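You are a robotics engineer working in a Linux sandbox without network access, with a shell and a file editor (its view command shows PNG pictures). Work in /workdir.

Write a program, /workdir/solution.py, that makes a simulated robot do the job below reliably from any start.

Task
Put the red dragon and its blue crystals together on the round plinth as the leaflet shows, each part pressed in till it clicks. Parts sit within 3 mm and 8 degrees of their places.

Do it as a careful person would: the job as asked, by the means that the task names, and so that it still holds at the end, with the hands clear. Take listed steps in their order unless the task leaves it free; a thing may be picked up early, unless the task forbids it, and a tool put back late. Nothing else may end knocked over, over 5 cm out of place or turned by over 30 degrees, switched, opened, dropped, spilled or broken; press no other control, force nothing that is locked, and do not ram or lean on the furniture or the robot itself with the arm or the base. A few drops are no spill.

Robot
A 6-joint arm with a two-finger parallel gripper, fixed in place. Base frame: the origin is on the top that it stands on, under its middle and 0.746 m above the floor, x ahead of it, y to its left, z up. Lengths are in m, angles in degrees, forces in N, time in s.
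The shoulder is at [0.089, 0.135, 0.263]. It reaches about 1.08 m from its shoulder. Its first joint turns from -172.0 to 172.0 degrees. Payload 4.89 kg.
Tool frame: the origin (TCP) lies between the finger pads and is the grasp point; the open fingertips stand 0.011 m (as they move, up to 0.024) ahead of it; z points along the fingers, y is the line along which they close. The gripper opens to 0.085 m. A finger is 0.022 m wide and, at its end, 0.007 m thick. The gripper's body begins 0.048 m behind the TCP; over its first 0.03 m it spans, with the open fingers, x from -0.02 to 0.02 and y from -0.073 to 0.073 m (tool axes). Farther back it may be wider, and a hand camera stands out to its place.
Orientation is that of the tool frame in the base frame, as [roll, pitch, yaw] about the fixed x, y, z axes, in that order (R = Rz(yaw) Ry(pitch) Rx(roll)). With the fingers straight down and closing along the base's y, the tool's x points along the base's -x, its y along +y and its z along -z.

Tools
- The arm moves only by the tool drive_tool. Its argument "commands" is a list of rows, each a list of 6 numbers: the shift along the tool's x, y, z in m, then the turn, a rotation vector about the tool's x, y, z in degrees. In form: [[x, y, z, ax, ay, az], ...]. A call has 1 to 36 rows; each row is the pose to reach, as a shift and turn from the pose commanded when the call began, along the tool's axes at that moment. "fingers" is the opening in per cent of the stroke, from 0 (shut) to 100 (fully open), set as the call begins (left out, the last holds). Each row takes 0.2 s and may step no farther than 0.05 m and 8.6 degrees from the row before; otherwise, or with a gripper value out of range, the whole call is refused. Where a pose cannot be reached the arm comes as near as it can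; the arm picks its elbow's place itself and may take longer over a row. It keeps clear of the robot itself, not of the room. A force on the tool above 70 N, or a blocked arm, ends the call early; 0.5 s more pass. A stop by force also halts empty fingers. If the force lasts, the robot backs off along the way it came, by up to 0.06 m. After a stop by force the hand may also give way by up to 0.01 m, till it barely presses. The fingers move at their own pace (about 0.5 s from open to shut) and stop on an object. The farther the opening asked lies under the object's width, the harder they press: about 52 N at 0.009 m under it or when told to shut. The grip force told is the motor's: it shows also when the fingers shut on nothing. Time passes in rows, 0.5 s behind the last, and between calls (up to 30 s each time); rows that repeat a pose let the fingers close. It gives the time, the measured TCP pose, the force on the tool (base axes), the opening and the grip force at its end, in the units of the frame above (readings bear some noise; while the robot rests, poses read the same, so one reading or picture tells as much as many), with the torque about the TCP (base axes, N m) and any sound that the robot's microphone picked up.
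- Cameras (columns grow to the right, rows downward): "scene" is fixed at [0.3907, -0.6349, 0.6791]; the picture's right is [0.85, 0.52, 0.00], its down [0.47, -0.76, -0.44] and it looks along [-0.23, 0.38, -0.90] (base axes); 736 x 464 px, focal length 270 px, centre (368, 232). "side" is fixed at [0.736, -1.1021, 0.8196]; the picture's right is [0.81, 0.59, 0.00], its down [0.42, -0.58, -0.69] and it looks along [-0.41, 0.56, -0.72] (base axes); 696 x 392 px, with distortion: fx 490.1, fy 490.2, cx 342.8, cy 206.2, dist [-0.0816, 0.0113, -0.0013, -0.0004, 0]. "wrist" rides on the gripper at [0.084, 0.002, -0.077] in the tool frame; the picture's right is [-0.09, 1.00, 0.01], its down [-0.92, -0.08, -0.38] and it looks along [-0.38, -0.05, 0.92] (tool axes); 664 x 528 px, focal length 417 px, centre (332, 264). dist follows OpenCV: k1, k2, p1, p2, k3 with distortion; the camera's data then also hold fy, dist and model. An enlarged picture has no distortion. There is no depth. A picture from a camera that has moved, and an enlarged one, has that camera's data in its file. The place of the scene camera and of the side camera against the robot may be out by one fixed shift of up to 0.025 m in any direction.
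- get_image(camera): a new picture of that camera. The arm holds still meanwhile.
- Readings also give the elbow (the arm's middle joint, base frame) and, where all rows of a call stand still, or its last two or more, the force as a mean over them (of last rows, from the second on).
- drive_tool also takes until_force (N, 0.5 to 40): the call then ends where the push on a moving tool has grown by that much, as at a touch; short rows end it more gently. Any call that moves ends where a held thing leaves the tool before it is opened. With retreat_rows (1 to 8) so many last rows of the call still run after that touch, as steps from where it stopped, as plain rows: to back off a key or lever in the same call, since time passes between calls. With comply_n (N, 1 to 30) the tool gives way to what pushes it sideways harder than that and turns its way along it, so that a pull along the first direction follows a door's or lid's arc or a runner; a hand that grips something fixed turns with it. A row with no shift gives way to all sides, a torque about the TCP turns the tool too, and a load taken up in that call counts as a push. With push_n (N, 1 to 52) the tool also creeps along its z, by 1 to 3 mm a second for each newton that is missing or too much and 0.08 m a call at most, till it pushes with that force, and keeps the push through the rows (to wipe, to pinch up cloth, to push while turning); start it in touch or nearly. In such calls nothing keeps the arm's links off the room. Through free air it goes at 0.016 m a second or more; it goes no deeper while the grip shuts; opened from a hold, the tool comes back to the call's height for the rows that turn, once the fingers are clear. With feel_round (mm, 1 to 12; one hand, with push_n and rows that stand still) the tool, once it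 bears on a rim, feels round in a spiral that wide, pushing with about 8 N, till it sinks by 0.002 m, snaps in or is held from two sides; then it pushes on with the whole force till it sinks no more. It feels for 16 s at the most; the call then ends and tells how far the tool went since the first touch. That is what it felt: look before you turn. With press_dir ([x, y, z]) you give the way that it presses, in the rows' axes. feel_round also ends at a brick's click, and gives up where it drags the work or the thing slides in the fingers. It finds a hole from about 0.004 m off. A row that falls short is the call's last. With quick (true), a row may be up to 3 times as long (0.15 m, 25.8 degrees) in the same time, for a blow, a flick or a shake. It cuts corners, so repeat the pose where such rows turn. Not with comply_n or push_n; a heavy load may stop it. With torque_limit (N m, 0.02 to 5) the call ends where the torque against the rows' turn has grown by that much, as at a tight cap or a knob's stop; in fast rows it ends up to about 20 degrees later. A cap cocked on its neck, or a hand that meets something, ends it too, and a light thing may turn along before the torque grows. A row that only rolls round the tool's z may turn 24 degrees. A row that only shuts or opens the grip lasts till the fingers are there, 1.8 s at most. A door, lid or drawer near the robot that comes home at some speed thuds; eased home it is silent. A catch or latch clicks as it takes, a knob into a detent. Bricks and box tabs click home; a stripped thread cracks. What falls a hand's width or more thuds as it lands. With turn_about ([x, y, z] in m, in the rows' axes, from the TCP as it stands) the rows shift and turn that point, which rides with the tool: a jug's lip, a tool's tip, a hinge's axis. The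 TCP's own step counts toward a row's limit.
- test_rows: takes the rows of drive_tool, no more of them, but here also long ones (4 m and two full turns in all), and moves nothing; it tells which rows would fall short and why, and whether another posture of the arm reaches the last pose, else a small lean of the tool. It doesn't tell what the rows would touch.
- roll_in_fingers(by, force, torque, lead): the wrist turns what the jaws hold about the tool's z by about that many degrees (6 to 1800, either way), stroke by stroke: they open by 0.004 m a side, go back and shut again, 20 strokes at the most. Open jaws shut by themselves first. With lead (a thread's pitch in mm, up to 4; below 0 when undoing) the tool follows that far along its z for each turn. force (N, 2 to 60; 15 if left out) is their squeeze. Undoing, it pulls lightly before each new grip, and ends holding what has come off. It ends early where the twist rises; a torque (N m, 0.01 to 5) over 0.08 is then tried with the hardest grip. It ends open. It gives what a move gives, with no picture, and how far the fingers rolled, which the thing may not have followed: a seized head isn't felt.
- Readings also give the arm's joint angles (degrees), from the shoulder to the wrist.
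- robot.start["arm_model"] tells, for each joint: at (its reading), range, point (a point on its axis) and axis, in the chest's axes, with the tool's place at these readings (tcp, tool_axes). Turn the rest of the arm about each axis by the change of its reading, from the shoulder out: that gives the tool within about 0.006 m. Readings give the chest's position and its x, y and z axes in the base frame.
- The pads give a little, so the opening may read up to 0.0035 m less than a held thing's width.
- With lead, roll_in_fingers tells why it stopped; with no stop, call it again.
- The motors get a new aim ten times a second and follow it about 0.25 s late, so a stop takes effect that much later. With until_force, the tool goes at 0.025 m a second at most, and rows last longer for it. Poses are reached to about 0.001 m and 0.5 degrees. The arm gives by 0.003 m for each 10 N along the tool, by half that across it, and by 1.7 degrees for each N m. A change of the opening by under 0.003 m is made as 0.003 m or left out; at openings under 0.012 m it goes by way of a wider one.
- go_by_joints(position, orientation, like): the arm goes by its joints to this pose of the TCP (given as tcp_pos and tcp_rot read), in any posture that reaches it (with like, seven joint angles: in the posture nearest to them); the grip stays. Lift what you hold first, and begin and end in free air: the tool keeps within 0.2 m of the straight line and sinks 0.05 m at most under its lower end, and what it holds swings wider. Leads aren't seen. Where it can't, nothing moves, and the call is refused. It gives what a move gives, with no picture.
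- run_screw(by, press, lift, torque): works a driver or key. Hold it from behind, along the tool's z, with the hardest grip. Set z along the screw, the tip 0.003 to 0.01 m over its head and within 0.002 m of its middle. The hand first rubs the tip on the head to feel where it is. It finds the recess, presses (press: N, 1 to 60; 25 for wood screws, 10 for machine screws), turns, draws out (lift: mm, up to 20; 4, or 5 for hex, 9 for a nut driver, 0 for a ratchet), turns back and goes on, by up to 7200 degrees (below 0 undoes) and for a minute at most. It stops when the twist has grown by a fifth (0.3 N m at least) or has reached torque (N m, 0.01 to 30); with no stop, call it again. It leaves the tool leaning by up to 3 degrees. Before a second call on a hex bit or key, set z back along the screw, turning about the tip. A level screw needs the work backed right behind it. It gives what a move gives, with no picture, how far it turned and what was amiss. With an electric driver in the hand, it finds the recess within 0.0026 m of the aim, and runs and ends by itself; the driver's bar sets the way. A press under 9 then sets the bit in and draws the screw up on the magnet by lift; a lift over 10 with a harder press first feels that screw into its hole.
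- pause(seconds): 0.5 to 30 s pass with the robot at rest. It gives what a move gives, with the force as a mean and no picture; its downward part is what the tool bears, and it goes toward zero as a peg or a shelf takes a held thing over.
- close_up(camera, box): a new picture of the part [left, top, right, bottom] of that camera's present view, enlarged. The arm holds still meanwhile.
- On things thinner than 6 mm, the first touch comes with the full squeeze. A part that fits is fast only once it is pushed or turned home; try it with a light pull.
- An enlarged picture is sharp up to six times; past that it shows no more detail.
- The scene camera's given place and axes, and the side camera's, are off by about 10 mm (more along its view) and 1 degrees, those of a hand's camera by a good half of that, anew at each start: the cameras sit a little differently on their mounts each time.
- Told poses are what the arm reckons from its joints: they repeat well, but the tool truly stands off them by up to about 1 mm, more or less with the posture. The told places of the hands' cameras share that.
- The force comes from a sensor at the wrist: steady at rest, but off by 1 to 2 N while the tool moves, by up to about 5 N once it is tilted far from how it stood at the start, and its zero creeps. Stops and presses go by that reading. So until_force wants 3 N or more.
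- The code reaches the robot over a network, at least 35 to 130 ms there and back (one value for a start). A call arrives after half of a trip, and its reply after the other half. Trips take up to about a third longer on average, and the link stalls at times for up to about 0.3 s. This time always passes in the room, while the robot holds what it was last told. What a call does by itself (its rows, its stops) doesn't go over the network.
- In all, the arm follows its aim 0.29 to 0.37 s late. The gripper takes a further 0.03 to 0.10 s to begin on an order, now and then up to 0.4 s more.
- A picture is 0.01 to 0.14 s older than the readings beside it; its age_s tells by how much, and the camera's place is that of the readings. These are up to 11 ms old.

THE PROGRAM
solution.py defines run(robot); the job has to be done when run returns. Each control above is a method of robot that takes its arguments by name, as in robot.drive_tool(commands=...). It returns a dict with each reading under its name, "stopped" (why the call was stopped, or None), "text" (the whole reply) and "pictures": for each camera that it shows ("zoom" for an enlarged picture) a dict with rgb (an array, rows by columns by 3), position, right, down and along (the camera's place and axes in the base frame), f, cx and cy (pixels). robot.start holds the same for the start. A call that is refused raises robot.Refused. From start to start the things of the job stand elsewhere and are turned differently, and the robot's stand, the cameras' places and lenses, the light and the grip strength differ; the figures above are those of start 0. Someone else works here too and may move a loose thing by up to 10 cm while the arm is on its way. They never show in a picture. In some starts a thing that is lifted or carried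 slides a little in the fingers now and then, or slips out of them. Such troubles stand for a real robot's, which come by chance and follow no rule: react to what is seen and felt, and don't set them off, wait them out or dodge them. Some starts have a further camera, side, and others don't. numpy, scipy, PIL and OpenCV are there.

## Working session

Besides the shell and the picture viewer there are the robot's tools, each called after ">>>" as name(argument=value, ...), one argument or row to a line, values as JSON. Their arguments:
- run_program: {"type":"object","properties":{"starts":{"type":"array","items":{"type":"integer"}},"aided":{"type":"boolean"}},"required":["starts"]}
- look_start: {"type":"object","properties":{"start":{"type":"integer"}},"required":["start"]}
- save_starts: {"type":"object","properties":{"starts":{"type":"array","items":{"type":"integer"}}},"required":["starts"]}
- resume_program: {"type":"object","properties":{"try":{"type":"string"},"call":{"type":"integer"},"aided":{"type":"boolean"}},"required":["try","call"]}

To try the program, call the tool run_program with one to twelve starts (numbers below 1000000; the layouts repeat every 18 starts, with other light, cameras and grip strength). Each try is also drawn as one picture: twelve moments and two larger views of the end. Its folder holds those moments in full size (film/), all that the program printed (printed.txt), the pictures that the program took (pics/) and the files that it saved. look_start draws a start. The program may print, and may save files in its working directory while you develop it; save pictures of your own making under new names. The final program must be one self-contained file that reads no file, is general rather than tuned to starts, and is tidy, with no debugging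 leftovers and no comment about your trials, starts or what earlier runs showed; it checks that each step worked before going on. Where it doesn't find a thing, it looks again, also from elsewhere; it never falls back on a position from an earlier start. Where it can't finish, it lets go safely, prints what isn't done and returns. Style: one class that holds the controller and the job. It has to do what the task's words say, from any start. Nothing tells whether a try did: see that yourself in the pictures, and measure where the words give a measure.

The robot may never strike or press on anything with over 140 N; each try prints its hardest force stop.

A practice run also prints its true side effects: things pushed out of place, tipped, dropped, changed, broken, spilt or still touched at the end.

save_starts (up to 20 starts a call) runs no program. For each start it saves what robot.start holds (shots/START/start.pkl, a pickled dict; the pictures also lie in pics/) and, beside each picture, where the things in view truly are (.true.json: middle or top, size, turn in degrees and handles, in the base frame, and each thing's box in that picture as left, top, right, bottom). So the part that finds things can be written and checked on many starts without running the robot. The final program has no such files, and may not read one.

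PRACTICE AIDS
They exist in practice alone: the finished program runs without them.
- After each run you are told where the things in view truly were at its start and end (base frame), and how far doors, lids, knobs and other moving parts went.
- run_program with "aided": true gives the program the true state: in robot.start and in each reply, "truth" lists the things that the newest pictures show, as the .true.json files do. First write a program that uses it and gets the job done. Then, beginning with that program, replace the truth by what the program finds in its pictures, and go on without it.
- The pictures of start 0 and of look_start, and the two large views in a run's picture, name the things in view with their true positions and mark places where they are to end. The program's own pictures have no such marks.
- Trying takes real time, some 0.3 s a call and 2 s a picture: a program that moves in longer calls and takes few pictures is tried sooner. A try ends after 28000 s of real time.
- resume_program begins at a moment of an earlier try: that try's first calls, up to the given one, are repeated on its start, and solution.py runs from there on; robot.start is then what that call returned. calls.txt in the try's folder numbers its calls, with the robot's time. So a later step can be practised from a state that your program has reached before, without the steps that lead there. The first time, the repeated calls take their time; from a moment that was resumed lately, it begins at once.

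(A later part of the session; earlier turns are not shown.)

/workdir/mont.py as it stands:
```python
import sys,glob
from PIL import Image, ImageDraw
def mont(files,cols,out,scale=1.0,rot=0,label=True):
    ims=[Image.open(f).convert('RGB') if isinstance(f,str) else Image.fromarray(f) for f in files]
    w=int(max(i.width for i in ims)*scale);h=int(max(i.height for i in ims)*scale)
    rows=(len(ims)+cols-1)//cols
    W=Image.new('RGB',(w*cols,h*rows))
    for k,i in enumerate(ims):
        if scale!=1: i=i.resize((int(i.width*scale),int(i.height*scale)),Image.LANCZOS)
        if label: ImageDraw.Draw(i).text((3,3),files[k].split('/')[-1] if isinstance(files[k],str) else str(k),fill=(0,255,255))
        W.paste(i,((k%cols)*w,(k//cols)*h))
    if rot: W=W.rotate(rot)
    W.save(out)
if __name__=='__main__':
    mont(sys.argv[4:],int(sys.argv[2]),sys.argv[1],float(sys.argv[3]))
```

>>> run_program(
  starts=[1,2,3,5,6,7,8,9,11,12,15,16],
  aided=true,
)

```text
start 1: the program ran to its end; ended at 103 s after 81 calls; force stops 0; side effects: none; picture: runs/006_start1/film.png
truly, at the start (base frame, m): dragon plinth middle [0.529, -0.373, 0.013], turned 104.0 degrees; crystal cluster middle [0.411, -0.247, 0.01], turned -155.0 degrees; dragon body middle [0.728, -0.514, 0.024], turned 51.0 degrees; dragon tail middle [0.633, -0.599, 0.012], turned 13.0 degrees; dragon wing middle [0.509, -0.579, 0.063], turned 129.0 degrees; dragon wing middle [0.212, -0.208, 0.063], turned 129.0 degrees; dragon neck middle [0.257, -0.37, 0.009], turned 52.0 degrees; dragon head middle [0.319, -0.413, 0.009], turned 69.0 degrees; leaflet middle [0.162, -0.536, 0.128], turned 118.0 degrees
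truly, at the end (base frame, m): dragon plinth middle [0.529, -0.373, 0.013], turned 104.0 degrees; crystal cluster middle [0.411, -0.247, 0.01], turned -155.0 degrees; dragon body middle [0.728, -0.514, 0.024], turned 51.0 degrees; dragon tail middle [0.633, -0.599, 0.012], turned 13.0 degrees; dragon wing middle [0.509, -0.579, 0.063], turned 129.0 degrees; dragon wing middle [0.212, -0.208, 0.063], turned 129.0 degrees; dragon neck middle [0.257, -0.37, 0.009], turned 52.0 degrees; dragon head middle [0.319, -0.413, 0.009], turned 69.0 degrees
77.97946953773499 30

start 2: the program ran to its end; ended at 99 s after 79 calls; force stops 0; side effects: none; picture: runs/006_start2/film.png
truly, at the start (base frame, m): dragon plinth middle [0.483, -0.227, 0.012], turned 123.0 degrees; crystal cluster middle [0.224, -0.217, 0.008], turned 63.0 degrees; dragon body middle [0.825, -0.343, 0.023], turned 138.0 degrees; dragon tail middle [0.683, -0.334, 0.019], turned -10.0 degrees; dragon wing middle [0.702, -0.458, 0.064], turned 140.0 degrees; dragon wing middle [0.336, -0.15, 0.064], turned 140.0 degrees; dragon neck middle [0.613, -0.041, 0.008], turned -131.0 degrees; dragon head middle [0.695, -0.135, 0.008], turned -140.0 degrees; leaflet middle [0.383, -0.505, 0.128], turned 136.0 degrees
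truly, at the end (base frame, m): dragon plinth middle [0.483, -0.227, 0.012], turned 123.0 degrees; crystal cluster middle [0.224, -0.217, 0.008], turned 63.0 degrees; dragon body middle [0.825, -0.343, 0.023], turned 138.0 degrees; dragon tail middle [0.683, -0.334, 0.019], turned -10.0 degrees; dragon wing middle [0.702, -0.458, 0.064], turned 140.0 degrees; dragon wing middle [0.336, -0.15, 0.064], turned 140.0 degrees; dragon neck middle [0.613, -0.041, 0.008], turned -131.0 degrees; dragon head middle [0.695, -0.135, 0.008], turned -140.0 degrees; leaflet middle [0.383, -0.505, 0.128], turned 136.0 degrees
it found no way there; nothing moved
71.49480557441711 29

start 3: the program ran to its end; ended at 105 s after 79 calls; force stops 0; side effects: none; picture: runs/006_start3/film.png
truly, at the start (base frame, m): dragon plinth middle [0.553, 0.218, 0.006], turned 179.0 degrees; crystal cluster middle [0.299, 0.109, 0.002], turned 96.0 degrees; dragon body middle [0.975, 0.329, 0.017], turned -89.0 degrees; dragon tail middle [0.864, 0.075, 0.005], turned 41.0 degrees; dragon wing middle [0.801, 0.149, 0.057], turned 176.0 degrees; dragon wing middle [0.326, 0.179, 0.057], turned 176.0 degrees; dragon neck middle [0.522, 0.393, 0.002], turned 72.0 degrees; dragon head middle [0.329, 0.268, 0.002], turned -116.0 degrees
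truly, at the end (base frame, m): dragon plinth middle [0.553, 0.218, 0.006], turned 179.0 degrees; crystal cluster middle [0.299, 0.109, 0.002], turned 96.0 degrees; dragon body middle [0.975, 0.329, 0.017], turned -89.0 degrees; dragon tail middle [0.864, 0.075, 0.005], turned 41.0 degrees; dragon wing middle [0.801, 0.149, 0.057], turned 176.0 degrees; dragon wing middle [0.326, 0.179, 0.057], turned 176.0 degrees; dragon neck middle [0.522, 0.393, 0.002], turned 72.0 degrees; dragon head middle [0.329, 0.268, 0.002], turned -116.0 degrees
it found no way there; nothing moved
79.98633933067322 29

start 5: the program ran to its end; ended at 114 s after 84 calls; force stops 0; side effects: none; picture: runs/006_start5/film.png
truly, at the start (base frame, m): dragon plinth middle [0.196, -0.56, 0.009], turned 63.0 degrees; crystal cluster middle [0.283, -0.328, 0.006], turned -108.0 degrees; dragon body middle [0.257, -0.838, 0.02], turned 70.0 degrees; dragon tail middle [0.382, -0.713, 0.016], turned 8.0 degrees; dragon wing middle [0.166, -0.794, 0.06], turned 89.0 degrees; dragon wing middle [0.177, -0.319, 0.06], turned 89.0 degrees; dragon neck middle [0.43, -0.496, 0.006], turned -114.0 degrees; dragon head middle [0.436, -0.308, 0.005], turned 42.0 degrees; leaflet middle [-0.1, -0.598, 0.139], turned 95.0 degrees
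truly, at the end (base frame, m): dragon plinth middle [0.196, -0.56, 0.009], turned 63.0 degrees; crystal cluster middle [0.283, -0.328, 0.006], turned -108.0 degrees; dragon body middle [0.257, -0.838, 0.02], turned 70.0 degrees; dragon tail middle [0.382, -0.713, 0.016], turned 8.0 degrees; dragon wing middle [0.166, -0.794, 0.06], turned 89.0 degrees; dragon wing middle [0.177, -0.319, 0.06], turned 89.0 degrees; dragon neck middle [0.43, -0.496, 0.006], turned -114.0 degrees; dragon head middle [0.436, -0.308, 0.005], turned 42.0 degrees; leaflet middle [-0.1, -0.598, 0.139], turned 95.0 degrees
89.17093586921692 31

start 6: the program ran to its end; ended at 100 s after 81 calls; force stops 0; side effects: none; picture: runs/006_start6/film.png
truly, at the start (base frame, m): dragon plinth middle [0.552, 0.163, 0.013], turned 155.0 degrees; crystal cluster middle [0.402, 0.325, 0.009], turned 96.0 degrees; dragon body middle [0.786, -0.042, 0.026], turned 94.0 degrees; dragon tail middle [0.804, 0.194, 0.021], turned 128.0 degrees; dragon wing middle [0.828, 0.049, 0.071], turned 177.0 degrees; dragon wing middle [0.339, 0.077, 0.071], turned 177.0 degrees; dragon neck middle [0.345, 0.27, 0.009], turned -117.0 degrees; dragon head middle [0.434, -0.003, 0.009], turned 28.0 degrees; leaflet middle [0.62, -0.216, 0.131], turned 179.0 degrees
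truly, at the end (base frame, m): dragon plinth middle [0.552, 0.163, 0.013], turned 155.0 degrees; crystal cluster middle [0.402, 0.325, 0.009], turned 96.0 degrees; dragon body middle [0.786, -0.042, 0.026], turned 94.0 degrees; dragon tail middle [0.804, 0.194, 0.021], turned 128.0 degrees; dragon wing middle [0.828, 0.049, 0.071], turned 177.0 degrees; dragon wing middle [0.339, 0.077, 0.071], turned 177.0 degrees; dragon neck middle [0.345, 0.27, 0.009], turned -117.0 degrees; dragon head middle [0.434, -0.003, 0.009], turned 28.0 degrees; leaflet middle [0.62, -0.216, 0.131], turned 179.0 degrees
77.073082447052 30

start 7: the program ran to its end; ended at 99 s after 75 calls; force stops 0; side effects: none; picture: runs/006_start7/film.png
truly, at the start (base frame, m): dragon plinth middle [0.437, -0.423, 0.005], turned -61.0 degrees; crystal cluster middle [0.516, -0.704, 0.001], turned 57.0 degrees; dragon body middle [0.35, -0.136, 0.015], turned -176.0 degrees; dragon tail middle [0.157, -0.35, 0.001], turned -26.0 degrees; dragon wing middle [0.284, -0.207, 0.055], turned -50.0 degrees; dragon wing middle [0.587, -0.573, 0.055], turned -50.0 degrees; dragon neck middle [0.646, -0.549, 0.001], turned 68.0 degrees; dragon head middle [0.554, -0.802, 0.001], turned -132.0 degrees; leaflet middle [0.652, -0.286, 0.116], turned -60.0 degrees
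truly, at the end (base frame, m): dragon plinth middle [0.437, -0.423, 0.005], turned -61.0 degrees; crystal cluster middle [0.516, -0.704, 0.001], turned 57.0 degrees; dragon body middle [0.35, -0.136, 0.015], turned -176.0 degrees; dragon tail middle [0.157, -0.35, 0.001], turned -26.0 degrees; dragon wing middle [0.284, -0.207, 0.055], turned -50.0 degrees; dragon wing middle [0.587, -0.573, 0.055], turned -50.0 degrees; dragon neck middle [0.646, -0.549, 0.001], turned 68.0 degrees; dragon head middle [0.554, -0.802, 0.001], turned -132.0 degrees; leaflet middle [0.652, -0.286, 0.116], turned -60.0 degrees
it found no way there; nothing moved
it found no way there; nothing moved
it found no way there; nothing moved
71.86672973632812 27

start 8: the program ran to its end; ended at 90 s after 72 calls; force stops 0; side effects: none; picture: runs/006_start8/film.png
truly, at the start (base frame, m): dragon plinth middle [0.05, -0.568, 0.006], turned 0.0 degrees; crystal cluster middle [0.087, -0.407, 0.002], turned -106.0 degrees; dragon body middle [0.312, -0.941, 0.018], turned 151.0 degrees; dragon tail middle [0.291, -0.608, 0.014], turned 30.0 degrees; dragon wing middle [0.086, -0.786, 0.063], turned 92.0 degrees; dragon wing middle [0.068, -0.298, 0.063], turned 92.0 degrees; dragon neck middle [0.28, -0.269, 0.002], turned -105.0 degrees; dragon head middle [0.014, -0.404, 0.002], turned 56.0 degrees; leaflet middle [-0.19, -0.567, 0.129], turned 97.0 degrees
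truly, at the end (base frame, m): dragon plinth middle [0.05, -0.568, 0.006], turned 0.0 degrees; crystal cluster middle [0.087, -0.407, 0.002], turned -106.0 degrees; dragon body middle [0.312, -0.941, 0.018], turned 151.0 degrees; dragon tail middle [0.291, -0.608, 0.014], turned 30.0 degrees; dragon wing middle [0.086, -0.786, 0.063], turned 92.0 degrees; dragon wing middle [0.068, -0.298, 0.063], turned 92.0 degrees; dragon neck middle [0.28, -0.269, 0.002], turned -105.0 degrees; dragon head middle [0.014, -0.404, 0.002], turned 56.0 degrees
it found no way there; nothing moved
it found no way there; nothing moved
it found no way there; nothing moved
it found no way there; nothing moved
it found no way there; nothing moved
it found no way there; nothing moved
65.80795454978943 25

start 9: the program ran to its end; ended at 101 s after 78 calls; force stops 0; side effects: none; picture: runs/006_start9/film.png
truly, at the start (base frame, m): dragon plinth middle [0.205, -0.533, 0.009], turned 166.0 degrees; crystal cluster middle [0.263, -0.28, 0.005], turned 91.0 degrees; dragon body middle [0.276, -0.877, 0.021], turned 97.0 degrees; dragon tail middle [0.371, -0.533, 0.008], turned -127.0 degrees; dragon wing middle [0.152, -0.784, 0.066], turned 94.0 degrees; dragon wing middle [0.12, -0.297, 0.066], turned 94.0 degrees; dragon neck middle [0.063, -0.527, 0.005], turned -74.0 degrees; dragon head middle [0.421, -0.61, 0.005], turned 107.0 degrees
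truly, at the end (base frame, m): dragon plinth middle [0.205, -0.533, 0.009], turned 166.0 degrees; crystal cluster middle [0.263, -0.28, 0.005], turned 91.0 degrees; dragon body middle [0.276, -0.877, 0.021], turned 97.0 degrees; dragon tail middle [0.371, -0.533, 0.008], turned -127.0 degrees; dragon wing middle [0.152, -0.784, 0.066], turned 94.0 degrees; dragon wing middle [0.12, -0.297, 0.066], turned 94.0 degrees; dragon neck middle [0.063, -0.527, 0.005], turned -74.0 degrees; dragon head middle [0.421, -0.61, 0.005], turned 107.0 degrees
it found no way there; nothing moved
it found no way there; nothing moved
it found no way there; nothing moved
75.70086216926575 28

start 11: the program ran to its end; ended at 89 s after 72 calls; force stops 0; side effects: none; picture: runs/006_start11/film.png
truly, at the start (base frame, m): dragon plinth middle [0.043, 0.568, 0.004], turned 51.0 degrees; crystal cluster middle [-0.036, 0.286, 0.001], turned -141.0 degrees; dragon body middle [0.087, 0.898, 0.015], turned 176.0 degrees; dragon tail middle [0.047, 0.8, 0.003], turned -26.0 degrees; dragon wing middle [0.194, 0.832, 0.056], turned -91.0 degrees; dragon wing middle [0.189, 0.354, 0.056], turned -91.0 degrees; dragon neck middle [0.132, 0.348, 0.001], turned 48.0 degrees; dragon head middle [0.265, 0.439, 0.001], turned 153.0 degrees; leaflet middle [0.447, 0.559, 0.133], turned -95.0 degrees
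truly, at the end (base frame, m): dragon plinth middle [0.043, 0.568, 0.004], turned 51.0 degrees; crystal cluster middle [-0.036, 0.286, 0.001], turned -141.0 degrees; dragon body middle [0.087, 0.898, 0.015], turned 176.0 degrees; dragon tail middle [0.047, 0.8, 0.003], turned -26.0 degrees; dragon wing middle [0.194, 0.832, 0.056], turned -91.0 degrees; dragon wing middle [0.189, 0.354, 0.056], turned -91.0 degrees; dragon neck middle [0.132, 0.348, 0.001], turned 48.0 degrees; dragon head middle [0.265, 0.439, 0.001], turned 153.0 degrees; leaflet middle [0.447, 0.559, 0.133], turned -95.0 degrees
it found no way there; nothing moved
it found no way there; nothing moved
it found no way there; nothing moved
it found no way there; nothing moved
it found no way there; nothing moved
it found no way there; nothing moved
65.02367687225342 25

start 12: the program ran to its end; ended at 105 s after 82 calls; force stops 0; side effects: none; picture: runs/006_start12/film.png
truly, at the start (base frame, m): dragon plinth middle [0.299, -0.49, 0.012], turned -100.0 degrees; crystal cluster middle [0.383, -0.18, 0.008], turned 17.0 degrees; dragon body middle [0.391, -0.836, 0.024], turned -5.0 degrees; dragon tail middle [0.419, -0.7, 0.011], turned 163.0 degrees; dragon wing middle [0.216, -0.765, 0.067], turned 93.0 degrees; dragon wing middle [0.187, -0.281, 0.067], turned 93.0 degrees; dragon neck middle [0.417, -0.222, 0.008], turned -37.0 degrees; dragon head middle [0.421, -0.383, 0.008], turned -131.0 degrees
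truly, at the end (base frame, m): dragon plinth middle [0.299, -0.49, 0.012], turned -100.0 degrees; crystal cluster middle [0.383, -0.18, 0.008], turned 17.0 degrees; dragon body middle [0.391, -0.836, 0.024], turned -5.0 degrees; dragon tail middle [0.419, -0.7, 0.011], turned 163.0 degrees; dragon wing middle [0.216, -0.765, 0.067], turned 93.0 degrees; dragon wing middle [0.187, -0.281, 0.067], turned 93.0 degrees; dragon neck middle [0.417, -0.222, 0.008], turned -37.0 degrees; dragon head middle [0.421, -0.383, 0.008], turned -131.0 degrees
it found no way there; nothing moved
77.7546226978302 30

start 15: the program ran to its end; ended at 86 s after 71 calls; force stops 0; side effects: none; picture: runs/006_start15/film.png
truly, at the start (base frame, m): dragon plinth middle [0.22, -0.514, 0.007], turned -90.0 degrees; crystal cluster middle [-0.022, -0.395, 0.003], turned 86.0 degrees; dragon body middle [0.02, -0.767, 0.019], turned -11.0 degrees; dragon tail middle [0.366, -0.757, 0.015], turned -57.0 degrees; dragon wing middle [0.107, -0.811, 0.062], turned 94.0 degrees; dragon wing middle [0.076, -0.326, 0.062], turned 94.0 degrees; dragon neck middle [0.073, -0.507, 0.003], turned -116.0 degrees; dragon head middle [0.238, -0.26, 0.003], turned -139.0 degrees
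truly, at the end (base frame, m): dragon plinth middle [0.22, -0.514, 0.007], turned -90.0 degrees; crystal cluster middle [-0.022, -0.395, 0.003], turned 86.0 degrees; dragon body middle [0.02, -0.767, 0.019], turned -11.0 degrees; dragon tail middle [0.366, -0.757, 0.015], turned -57.0 degrees; dragon wing middle [0.107, -0.811, 0.062], turned 94.0 degrees; dragon wing middle [0.076, -0.326, 0.062], turned 94.0 degrees; dragon neck middle [0.073, -0.507, 0.003], turned -116.0 degrees; dragon head middle [0.238, -0.26, 0.003], turned -139.0 degrees; leaflet middle [-0.171, -0.603, 0.121], turned 100.0 degrees
it found no way there; nothing moved
it found no way there; nothing moved
it found no way there; nothing moved
it found no way there; nothing moved
it found no way there; nothing moved
67.39321446418762 25

start 16: the program ran to its end; ended at 99 s after 77 calls; force stops 0; side effects: none; picture: runs/006_start16/film.png
truly, at the start (base frame, m): dragon plinth middle [0.149, -0.526, 0.004], turned -124.0 degrees; crystal cluster middle [0.315, -0.499, 0.001], turned 166.0 degrees; dragon body middle [0.044, -0.772, 0.016], turned 180.0 degrees; dragon tail middle [0.24, -0.67, 0.012], turned -69.0 degrees; dragon wing middle [0.152, -0.781, 0.059], turned 95.0 degrees; dragon wing middle [0.113, -0.299, 0.059], turned 95.0 degrees; dragon neck middle [0.283, -0.398, 0.001], turned 18.0 degrees; dragon head middle [0.372, -0.528, 0.0], turned 169.0 degrees
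truly, at the end (base frame, m): dragon plinth middle [0.149, -0.526, 0.004], turned -124.0 degrees; crystal cluster middle [0.315, -0.499, 0.001], turned 166.0 degrees; dragon body middle [0.044, -0.772, 0.016], turned 180.0 degrees; dragon tail middle [0.24, -0.67, 0.012], turned -69.0 degrees; dragon wing middle [0.152, -0.781, 0.059], turned 95.0 degrees; dragon wing middle [0.113, -0.299, 0.059], turned 95.0 degrees; dragon neck middle [0.283, -0.398, 0.001], turned 18.0 degrees; dragon head middle [0.372, -0.528, 0.0], turned 169.0 degrees; leaflet middle [-0.142, -0.49, 0.131], turned 94.0 degrees
it found no way there; nothing moved
it found no way there; nothing moved
73.50308227539062 28
```

```bash
ls /workdir/runs
```

```text
002_start0
003_start0
005_start0
006_start1
006_start11
006_start12
006_start15
006_start16
006_start2
006_start3
006_start5
006_start6
006_start7
006_start8
006_start9
```

```bash
cd /workdir && python3 -c "
from mont import *
import pickle
A=[];B=[]
for s in [1, 2, 3, 5, 6, 7, 8, 9, 11, 12, 15, 16]:
    P=pickle.load(open(f'runs/006_start{s}/pics.pkl','rb'))
    g=lambda n:[p['rgb'] for p in P if p['tag']==n]
    A.append(g('over')[1]); B+= [g(n)[0][:,68:-68] for n in ['head','neck','tail','wing']]
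mont(A,4,'v/a.png',0.6)
mont(B,8,'v/b.png',0.38)
"
```

```text
(no output)
```

View /workdir/v/a.png

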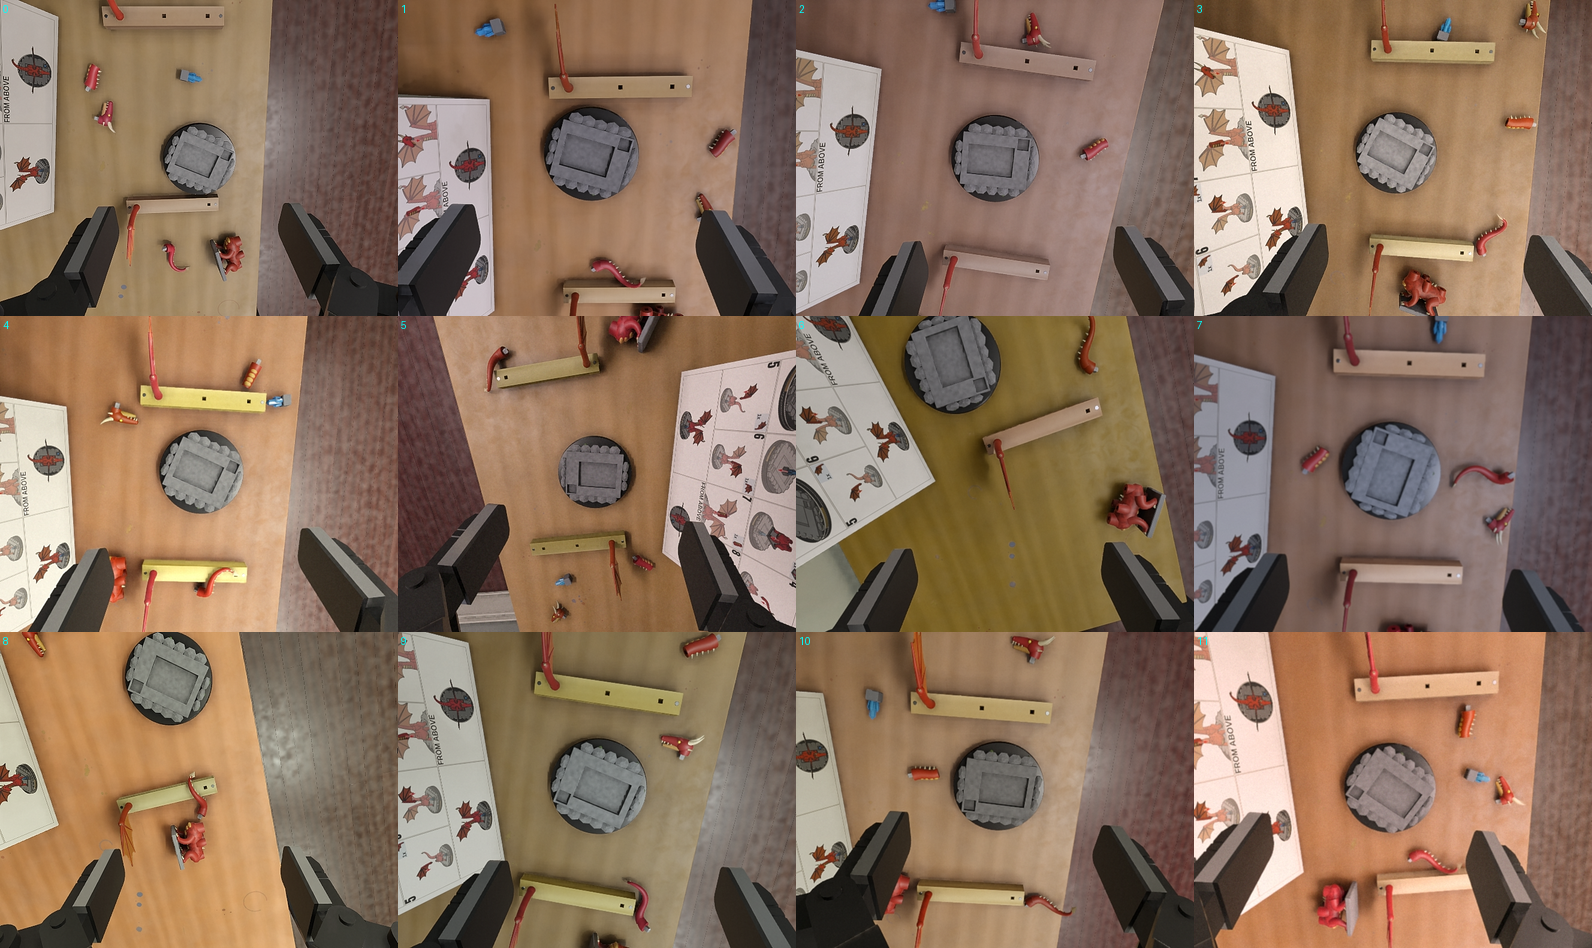

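View /workdir/v/b.png

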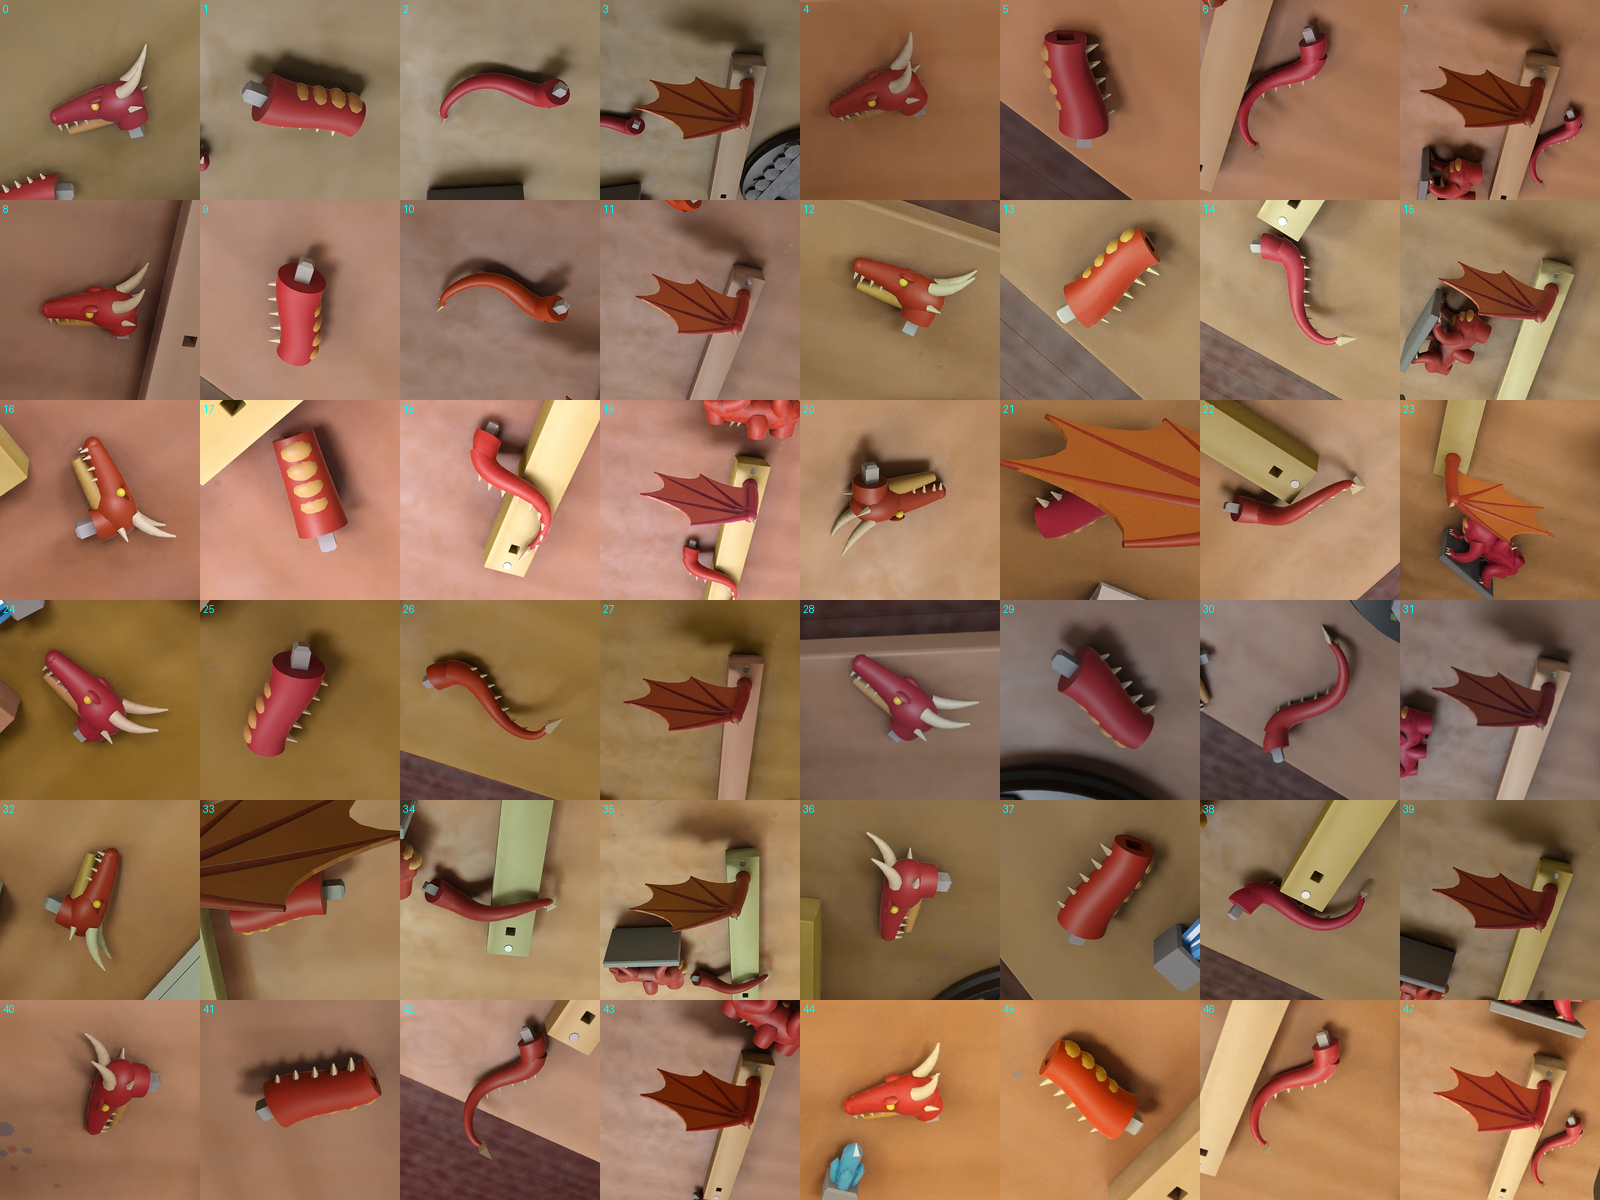

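```bash
mkdir -p /workdir/src && cd /workdir && cat > src/a_geometry.py <<'EOF'
from types import SimpleNamespace as Record

import cv2
import numpy as np
from scipy import ndimage
from scipy.interpolate import CubicSpline
from scipy.spatial import ConvexHull, cKDTree
from scipy.spatial.transform import Rotation

MM = 0.001
UP = np.array([0.0, 0.0, 1.0])


# ---------------------------------------------------------------- poses

def unit(v):
    v = np.asarray(v, float)
    return v / np.maximum(np.linalg.norm(v, axis=-1, keepdims=True), 1e-12)


def length(v):
    return np.linalg.norm(v, axis=-1)


def pose(axes=np.eye(3), place=(0, 0, 0)):
    T = np.eye(4)
    T[:3, :3], T[:3, 3] = axes, place
    return T


def shift(v):
    return pose(place=v)


def turn(degrees, about=(0, 0, 0)):
    """The turn by a rotation vector about a point."""
    R = cv2.Rodrigues(np.radians(np.asarray(degrees, float)))[0]
    return pose(R, about - R @ about)


def turn_of(T):
    return Rotation.from_matrix(T[:3, :3]).as_rotvec(degrees=True)


def inverse(T):
    return pose(T[:3, :3].T, -T[:3, :3].T @ T[:3, 3])


def moved(T, points):
    return np.asarray(points) @ T[:3, :3].T + T[:3, 3]


def nudged(T, step, about=(0, 0, 0)):
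    """T after a small step (mm, degrees) in its own axes."""
    return T @ shift(np.asarray(step[:3]) * MM) @ turn(step[3:6], about)


def apart(A, B):
    """Distance and angle between two poses."""
    return length(A[:3, 3] - B[:3, 3]), length(turn_of(inverse(A) @ B))


def angle(a, b):
    return np.degrees(np.arccos(np.clip((unit(a) * unit(b)).sum(-1), -1, 1)))


def heading(v):
    return np.degrees(np.arctan2(v[1], v[0]))


def level(place, yaw):
    return shift(place) @ turn(UP * yaw)


def directions(count):
    """Evenly spread unit vectors."""
    k = np.arange(count) + 0.5
    z, around = 1 - 2 * k / count, k * np.pi * (3 - 5 ** 0.5)
    return np.c_[np.sqrt(1 - z * z) * np.cos(around), np.sqrt(1 - z * z) * np.sin(around), z]
EOF
cat > src/c_mesh.py <<'EOF'
# ---------------------------------------------------------------- meshes

def rings_of(kind, rows):
    """The cross-sections of one solid, each a ring of points."""
    rows = np.array(rows, float)
    if kind == "block":
        corners = np.array([[1, 1, 0], [-1, 1, 0], [-1, -1, 0], [1, -1, 0]])
        return rows[:, None, :3] + corners * np.c_[rows[:, 3:5], rows[:, 2]][:, None]
    if kind == "sheet":
        return np.array([rows - [0, 0.9, 0], rows + [0, 0.9, 0]])
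    sides = 6 if kind == "prism" else int(np.clip(4 * round(rows[:, 3].max() ** 0.5 * 1.5), 6, 64))
    around = np.arange(sides) * 2 * np.pi / sides
    circle = np.c_[np.cos(around), np.sin(around), 0 * around]
    if kind == "ball":
        down = np.linspace(0.05, np.pi - 0.05, sides // 2 + 2)[:, None, None]
        return rows[0, :3] + rows[0, 3:] * (circle * np.sin(down) + UP * np.cos(down))
    if kind in ("tube", "stack") and len(rows) > 2:
        rows = CubicSpline(np.arange(len(rows)), rows, bc_type="natural")(np.arange(3 * len(rows) - 2) / 3)
    if kind in ("stack", "disc"):
        return rows[:, None, :3] + circle * rows[:, 3, None, None]
    rings, across = [], np.array([1.0, 0.01, 0.0])
    for row, along in zip(rows, unit(np.gradient(rows[:, :3], axis=0))):
        across = unit(across - along * (across @ along))
        rings.append(row[:3] + circle[:, :1] * across * row[3] + circle[:, 1:2] * np.cross(along, across) * row[-1])
    return np.array(rings)


def mesh_of(solids, scale=1.0):
    """Triangles of a list of solids. Faces between which an edge can show lie in different patches."""
    points, faces, patches, colours = [], [], [], []
    for kind, colour, sides, rows in solids:
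        for side in sides:
            rings = rings_of(kind, rows) * [side, 1, 1] * scale * MM
            count, n = rings.shape[:2]
            a = np.arange((count - 1) * n)
            b, fan = a - a % n + (a + 1) % n, np.arange(1, n - 1)
            new = np.r_[np.c_[a, b, b + n], np.c_[a, b + n, a + n], np.c_[0 * fan, fan + 1, fan],
                        np.c_[0 * fan, fan, fan + 1] + len(a)]
            rings = rings.reshape(-1, 3)
            if np.linalg.det(rings[new] - rings.mean(0)).sum() < 0:
                new = new[:, ::-1]
            wall = {"block": a, "disc": a // n}.get(kind, 0 * a) + 2
            patch = np.r_[wall, wall, 0 * fan, 0 * fan + 1] * (colour not in (HOLE, SKIN))
            faces.append(new + sum(map(len, points)))
            patches.append(patch + len(colours))
            points.append(rings)
            colours += [colour] * (patch.max() + 1)
    return Record(points=np.concatenate(points), faces=np.concatenate(faces), patches=np.concatenate(patches),
                  colours=np.array(colours))


def spread(counts):
    """For runs of these lengths: each element's run, and its place in that run."""
    counts = np.maximum(counts, 0).astype(int)
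    run = np.repeat(np.arange(len(counts)), counts)
    return run, np.arange(len(run)) - (np.cumsum(counts) - counts)[run]


def to_pixels(view, seen):
    """Pixels of points that are given in the camera's axes."""
    return seen[..., :2] / np.maximum(seen[..., 2:], 1e-3) * view.f + view.centre


def project(view, points):
    return to_pixels(view, moved(inverse(view.pose), points))


def rays(view, pixels):
    flat = (np.asarray(pixels, float) - view.centre) / view.f
    return np.concatenate([flat, np.ones_like(flat[..., :1])], -1) @ view.pose[:3, :3].T


def on_level(view, pixels, height):
    ray = rays(view, pixels)
    return view.pose[:3, 3] + ray * (height - view.pose[2, 3]) / np.minimum(ray[..., 2:], -1e-3)


def render(view, mesh, T):
    """For each pixel the face that shows there (-1 for none) and its inverse depth."""
    rows, columns = view.rgb.shape[:2]
    seen = moved(inverse(view.pose) @ T, mesh.points)
    corner = np.c_[to_pixels(view, seen), 1 / np.maximum(seen[:, 2], 1e-3)][mesh.faces]
    normal = np.cross(corner[:, 1] - corner[:, 0], corner[:, 2] - corner[:, 0])
    front = np.flatnonzero((normal[:, 2] < -1e-6) & (corner[:, :, 2].max(1) < 100))
    top = np.ceil(corner[front, :, 1].min(1)).clip(0, rows)
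    run, step = spread(np.ceil(corner[front, :, 1].max(1)).clip(0, rows) - top)
    face, v = front[run], top[run] + step
    a = corner[face]
    b = np.roll(a, 1, 1)
    crosses = (a[..., 1] <= v[:, None]) != (b[..., 1] <= v[:, None])
    cut = a[..., 0] + (v[:, None] - a[..., 1]) * (b - a)[..., 0] / np.where(crosses, (b - a)[..., 1], 1)
    left = np.ceil(np.where(crosses, cut, columns).min(1)).clip(0, columns)
    right = np.ceil(np.where(crosses, cut, 0).max(1)).clip(0, columns)
    slope = -normal[face, :2] / normal[face, 2:]
    first = a[:, 0, 2] + slope[:, 0] * (left - a[:, 0, 0]) + slope[:, 1] * (v - a[:, 0, 1])
    run, step = spread(right - left)
    pixel, near = (v * columns + left).astype(int)[run] + step, first[run] + slope[run, 0] * step
    nearest, shown = np.zeros(rows * columns), np.full(rows * columns, -1)
    np.maximum.at(nearest, pixel, near)
    wins = near == nearest[pixel]
    shown[pixel[wins]] = face[run[wins]]
    return shown.reshape(rows, columns), nearest.reshape(rows, columns)
EOF
cat > src/d_edges.py <<'EOF'
# ---------------------------------------------------------------- fitting a mesh's edges to pictures

def redness(rgb):
    return np.log((rgb[..., 0] + 10.0) / (rgb[..., 1] + 10.0))


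def blueness(rgb):
    return np.log((rgb[..., 2] + 10.0) / (rgb[..., 0] + 10.0))


def sample(image, pixels):
    pixels = np.asarray(pixels, np.float32)
    return cv2.remap(image, pixels[..., 0], pixels[..., 1], cv2.INTER_LINEAR, borderMode=cv2.BORDER_REPLICATE)


def visible_edges(view, mesh, T, most=700):
    """Points on the edges that the mesh shows in a view, with the outward normal in the picture."""
    shown, near = render(view, mesh, T)
    patch = np.where(shown < 0, -1, mesh.patches[shown])
    inner, outer = [], []
    for step in np.eye(2, dtype=int):
        there = np.roll(patch, -step, (0, 1)), np.roll(near, -step, (0, 1))
        differs = (patch != there[0]) | (abs(near - there[1]) > 6 * MM * near * near)
        at = np.argwhere(differs[6:-6, 6:-6]) + 6
        mine = (near[tuple(at.T)] >= there[1][tuple(at.T)])[:, None]
        inner.append(np.where(mine, at, at + step))
        outer.append(np.where(mine, at + step, at))
    inner, outer = np.concatenate(inner), np.concatenate(outer)
    chosen = np.random.default_rng(0).permutation(len(inner))[:2 * most]
    inner, outer = inner[chosen], outer[chosen]
    within, beyond, depth = patch[tuple(inner.T)], patch[tuple(outer.T)], 1 / near[tuple(inner.T)]
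    window = np.argwhere(np.ones((7, 7))) - 3
    window = window[length(window) < 3.7]
    around = tuple((inner[:, None] + window).transpose(2, 0, 1))
    farther = near[around] < (1 / depth + near[tuple(outer.T)])[:, None] / 2
    inside = (patch[around] == within[:, None]) & ~(farther & (within == beyond)[:, None])
    outside = (patch[around] == beyond[:, None]) & ~inside
    normal = (outside * 1.0 - inside) @ window
    colour = np.c_[mesh.colours[within], np.where(beyond < 0, NOTHING, mesh.colours[beyond])]
    keep = (length(normal) > 42) & ((unit(normal) * (outer - inner)).sum(1) > 0.7) & (colour != VAGUE).all(1)
    keep &= ~(view.cover[around] * (depth[:, None] - 2 * MM) > 1).any(1)
    points = view.pose[:3, 3] + rays(view, (inner + outer)[:, ::-1] / 2) * depth[:, None]
    faces = np.c_[shown[tuple(inner.T)], shown[tuple(outer.T)]]
    return Record(points=moved(inverse(T), points)[keep], normals=unit(normal)[keep, ::-1], colours=colour[keep],
                  faces=faces[keep], pixel=np.median(np.r_[depth, 0.3]) / view.f)


def match_edges(view, edges, pixels, reach):
    """Where the picture has each edge, searched along its normal, and how sure that is (0 to 1)."""
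    half = int(reach) + 5
    steps = np.arange(-half, half + 1)
    line = pixels[:, None] + edges.normals[:, None] * steps[:, None]
    along = (edges.normals[:, ::-1] * [1, -1])[:, None]
    profile = sum(sample(view.rgb, line + along * k) for k in (-1.5, 0, 1.5)) / 3
    slope = length(ndimage.gaussian_filter1d(profile, 1.0, 1, order=1))

    def fall(feature):
        return -5 * ndimage.gaussian_filter1d(feature, 2.0, 1, order=1)

    score = slope / (slope + 5)
    for colour, feature in ((RED, redness(profile) / 0.2), (BLUE, blueness(profile) / 0.3),
                            (HOLE, -np.log(profile.sum(2) + 20) / 0.1)):
        side = (edges.colours == colour) @ [1, -1] * (edges.colours != SKIN).all(1)
        score *= np.where(side[:, None] == 0, 1, np.clip(fall(feature) * side[:, None], 0.03, 1))
    peak = (slope >= np.roll(slope, 1, 1)) & (slope > np.roll(slope, -1, 1)) & (abs(steps) <= reach + 1)
    best = (score * peak / (1 + (steps / reach) ** 2)).argmax(1).clip(1, 2 * half - 1)
    row = np.arange(len(best))
    a, b, c = (slope[row, best + k] for k in (-1, 0, 1))
    offset = steps[best] + np.clip(0.5 * (c - a) / np.maximum(2 * b - a - c, 1e-6), -1, 1)
    return pixels + edges.normals * offset[:, None], np.clip((score * peak)[row, best] * 2.2 - 0.3, 0, 1)
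EOF
cat > dev/core.py <<'EOF'
import glob,sys,pickle,time,os
NOTHING, RED, GREY, IVORY, YELLOW, BLUE, SKIN, HOLE, BLACK, WOOD, VAGUE = range(11)
for _f in sorted(glob.glob('/workdir/src/[a-y]_*.py')): exec(compile(open(_f).read(),_f,'exec'))
np.set_printoptions(precision=4,suppress=True,linewidth=200)
def mkview(p,fix=np.eye(4)):
    U,_,V=np.linalg.svd(np.stack([p['right'],p['down'],p['along']],1))
    told=pose(U@V,p['position'])
    return Record(rgb=p['rgb'].astype(np.float32),told=told,pose=told@fix,f=p['f'],centre=np.array([p['cx'],p['cy']])-0.5,cover=np.zeros(p['rgb'].shape[:2],np.float32),tag=p.get('tag'),tool=p.get('tool'),gap=p.get('gap'),camera=p.get('camera'))
def overlay(view,items,up=1,crop=None):
    im=cv2.resize(view.rgb.clip(0,255).astype(np.uint8),None,fx=up,fy=up,interpolation=cv2.INTER_CUBIC)
    allp=[]
    for mesh,T in items:
        e=visible_edges(view,mesh,T,5000); u=(project(view,moved(T,e.points))+0.5)*up-0.5; allp.append(u)
        u=np.round(u).astype(int); im[u[:,1].clip(0,im.shape[0]-1),u[:,0].clip(0,im.shape[1]-1)]=(0,255,255)
    if crop:
        u=np.concatenate(allp) if sum(map(len,allp)) else np.array([[0,0],im.shape[1::-1]]); c=(u.min(0)+u.max(0))/2; h=(u.max(0)-u.min(0)).max()/2*1.15+5
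        M=np.array([[crop/2/h,0,crop/2-c[0]*crop/2/h],[0,crop/2/h,crop/2-c[1]*crop/2/h]])
        im=cv2.warpAffine(cv2.resize(view.rgb.clip(0,255).astype(np.uint8),None,fx=up,fy=up),M,(crop,crop),flags=cv2.INTER_CUBIC)
        u=np.round(u@M[:,:2].T+M[:,2]).astype(int).clip(0,crop-1); im[u[:,1],u[:,0]]=(0,255,255)
    return im
sys.path.insert(0,'/workdir')
from mont import mont
EOF
cat > dev/cal0.py <<'EOF'
from core import *
from scipy.optimize import least_squares
P=pickle.load(open('/workdir/runs/005_start0/pics.pkl','rb'))
V=[mkview(p) for p in P if p['tag']=='plinth']
# order: (+x,-y),(-x,-y),(-x,+y),(+x,+y)
obs={0:[(404,376),(186,416),(101,146),(360,88),(346,328),(216,353),(160,165),(307,133),(400,370),(347,379),(341,341),(394,330)],
3:[(160,613),(410,648),(361,951),(127,916),(204,694),(347,713),(316,917),(180,898),(165,621),(220,629),(214,684),(158,677)],
4:[(594,768),(820,639),(963,845),(779,910),(687,787),(811,728),(910,846),(803,886)],
1:[(990,261),(836,443),(597,264),(743,64),(900,257),(815,364),(649,239),(732,127)],
2:[(1356,67),(1517,258),(1296,428),(1127,281),(1338,163),(1431,264),(1280,384),(1184,298)],
5:[(1144,857),(1198,629),(1512,725),(1423,932),(1222,832),(1256,707),(1463,769),(1414,886)]}
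obs={k:np.array(v)-[k%3*528-68,k//3*528] for k,v in obs.items()}
X0=on_level(V[0],obs[0],0.023)
def res(x):
    r=[]
    for k,o in obs.items():
        V[k].pose=nudged(V[k].told,x[:6]); r.append((project(V[k],x[6:].reshape(-1,3)[:len(o)])-o).ravel())
    return np.concatenate(r+[x[:3]/5,x[3:6]/0.6])
s=least_squares(res,np.r_[np.zeros(6),X0.ravel()],loss='soft_l1')
print(s.x[:6],np.std(s.fun))
print(moved(inverse(level([0.149,-0.537,-0.006],158)),s.x[6:].reshape(-1,3))*1000)
EOF
cd dev && python3 cal0.py
```

```text
[-0.6646  1.6843 -0.63   -0.2854  0.0422  0.0427] 0.9754690820387097
[[ 47.5201 -62.4602  27.5453]
 [-49.9015 -61.4059  25.4076]
 [-48.3846  61.3683  27.2516]
 [ 49.1819  60.6803  26.3012]
 [ 27.1535 -33.9763  26.7553]
 [-28.5294 -33.5657  27.3243]
 [-27.8797  49.9463  27.1138]
 [ 27.9151  49.5239  26.7224]
 [ 46.0348 -59.827   25.4164]
 [ 23.8964 -59.3695  25.5103]
 [ 23.9825 -38.1678  28.8643]
 [ 46.0892 -38.1237  28.521 ]]
```

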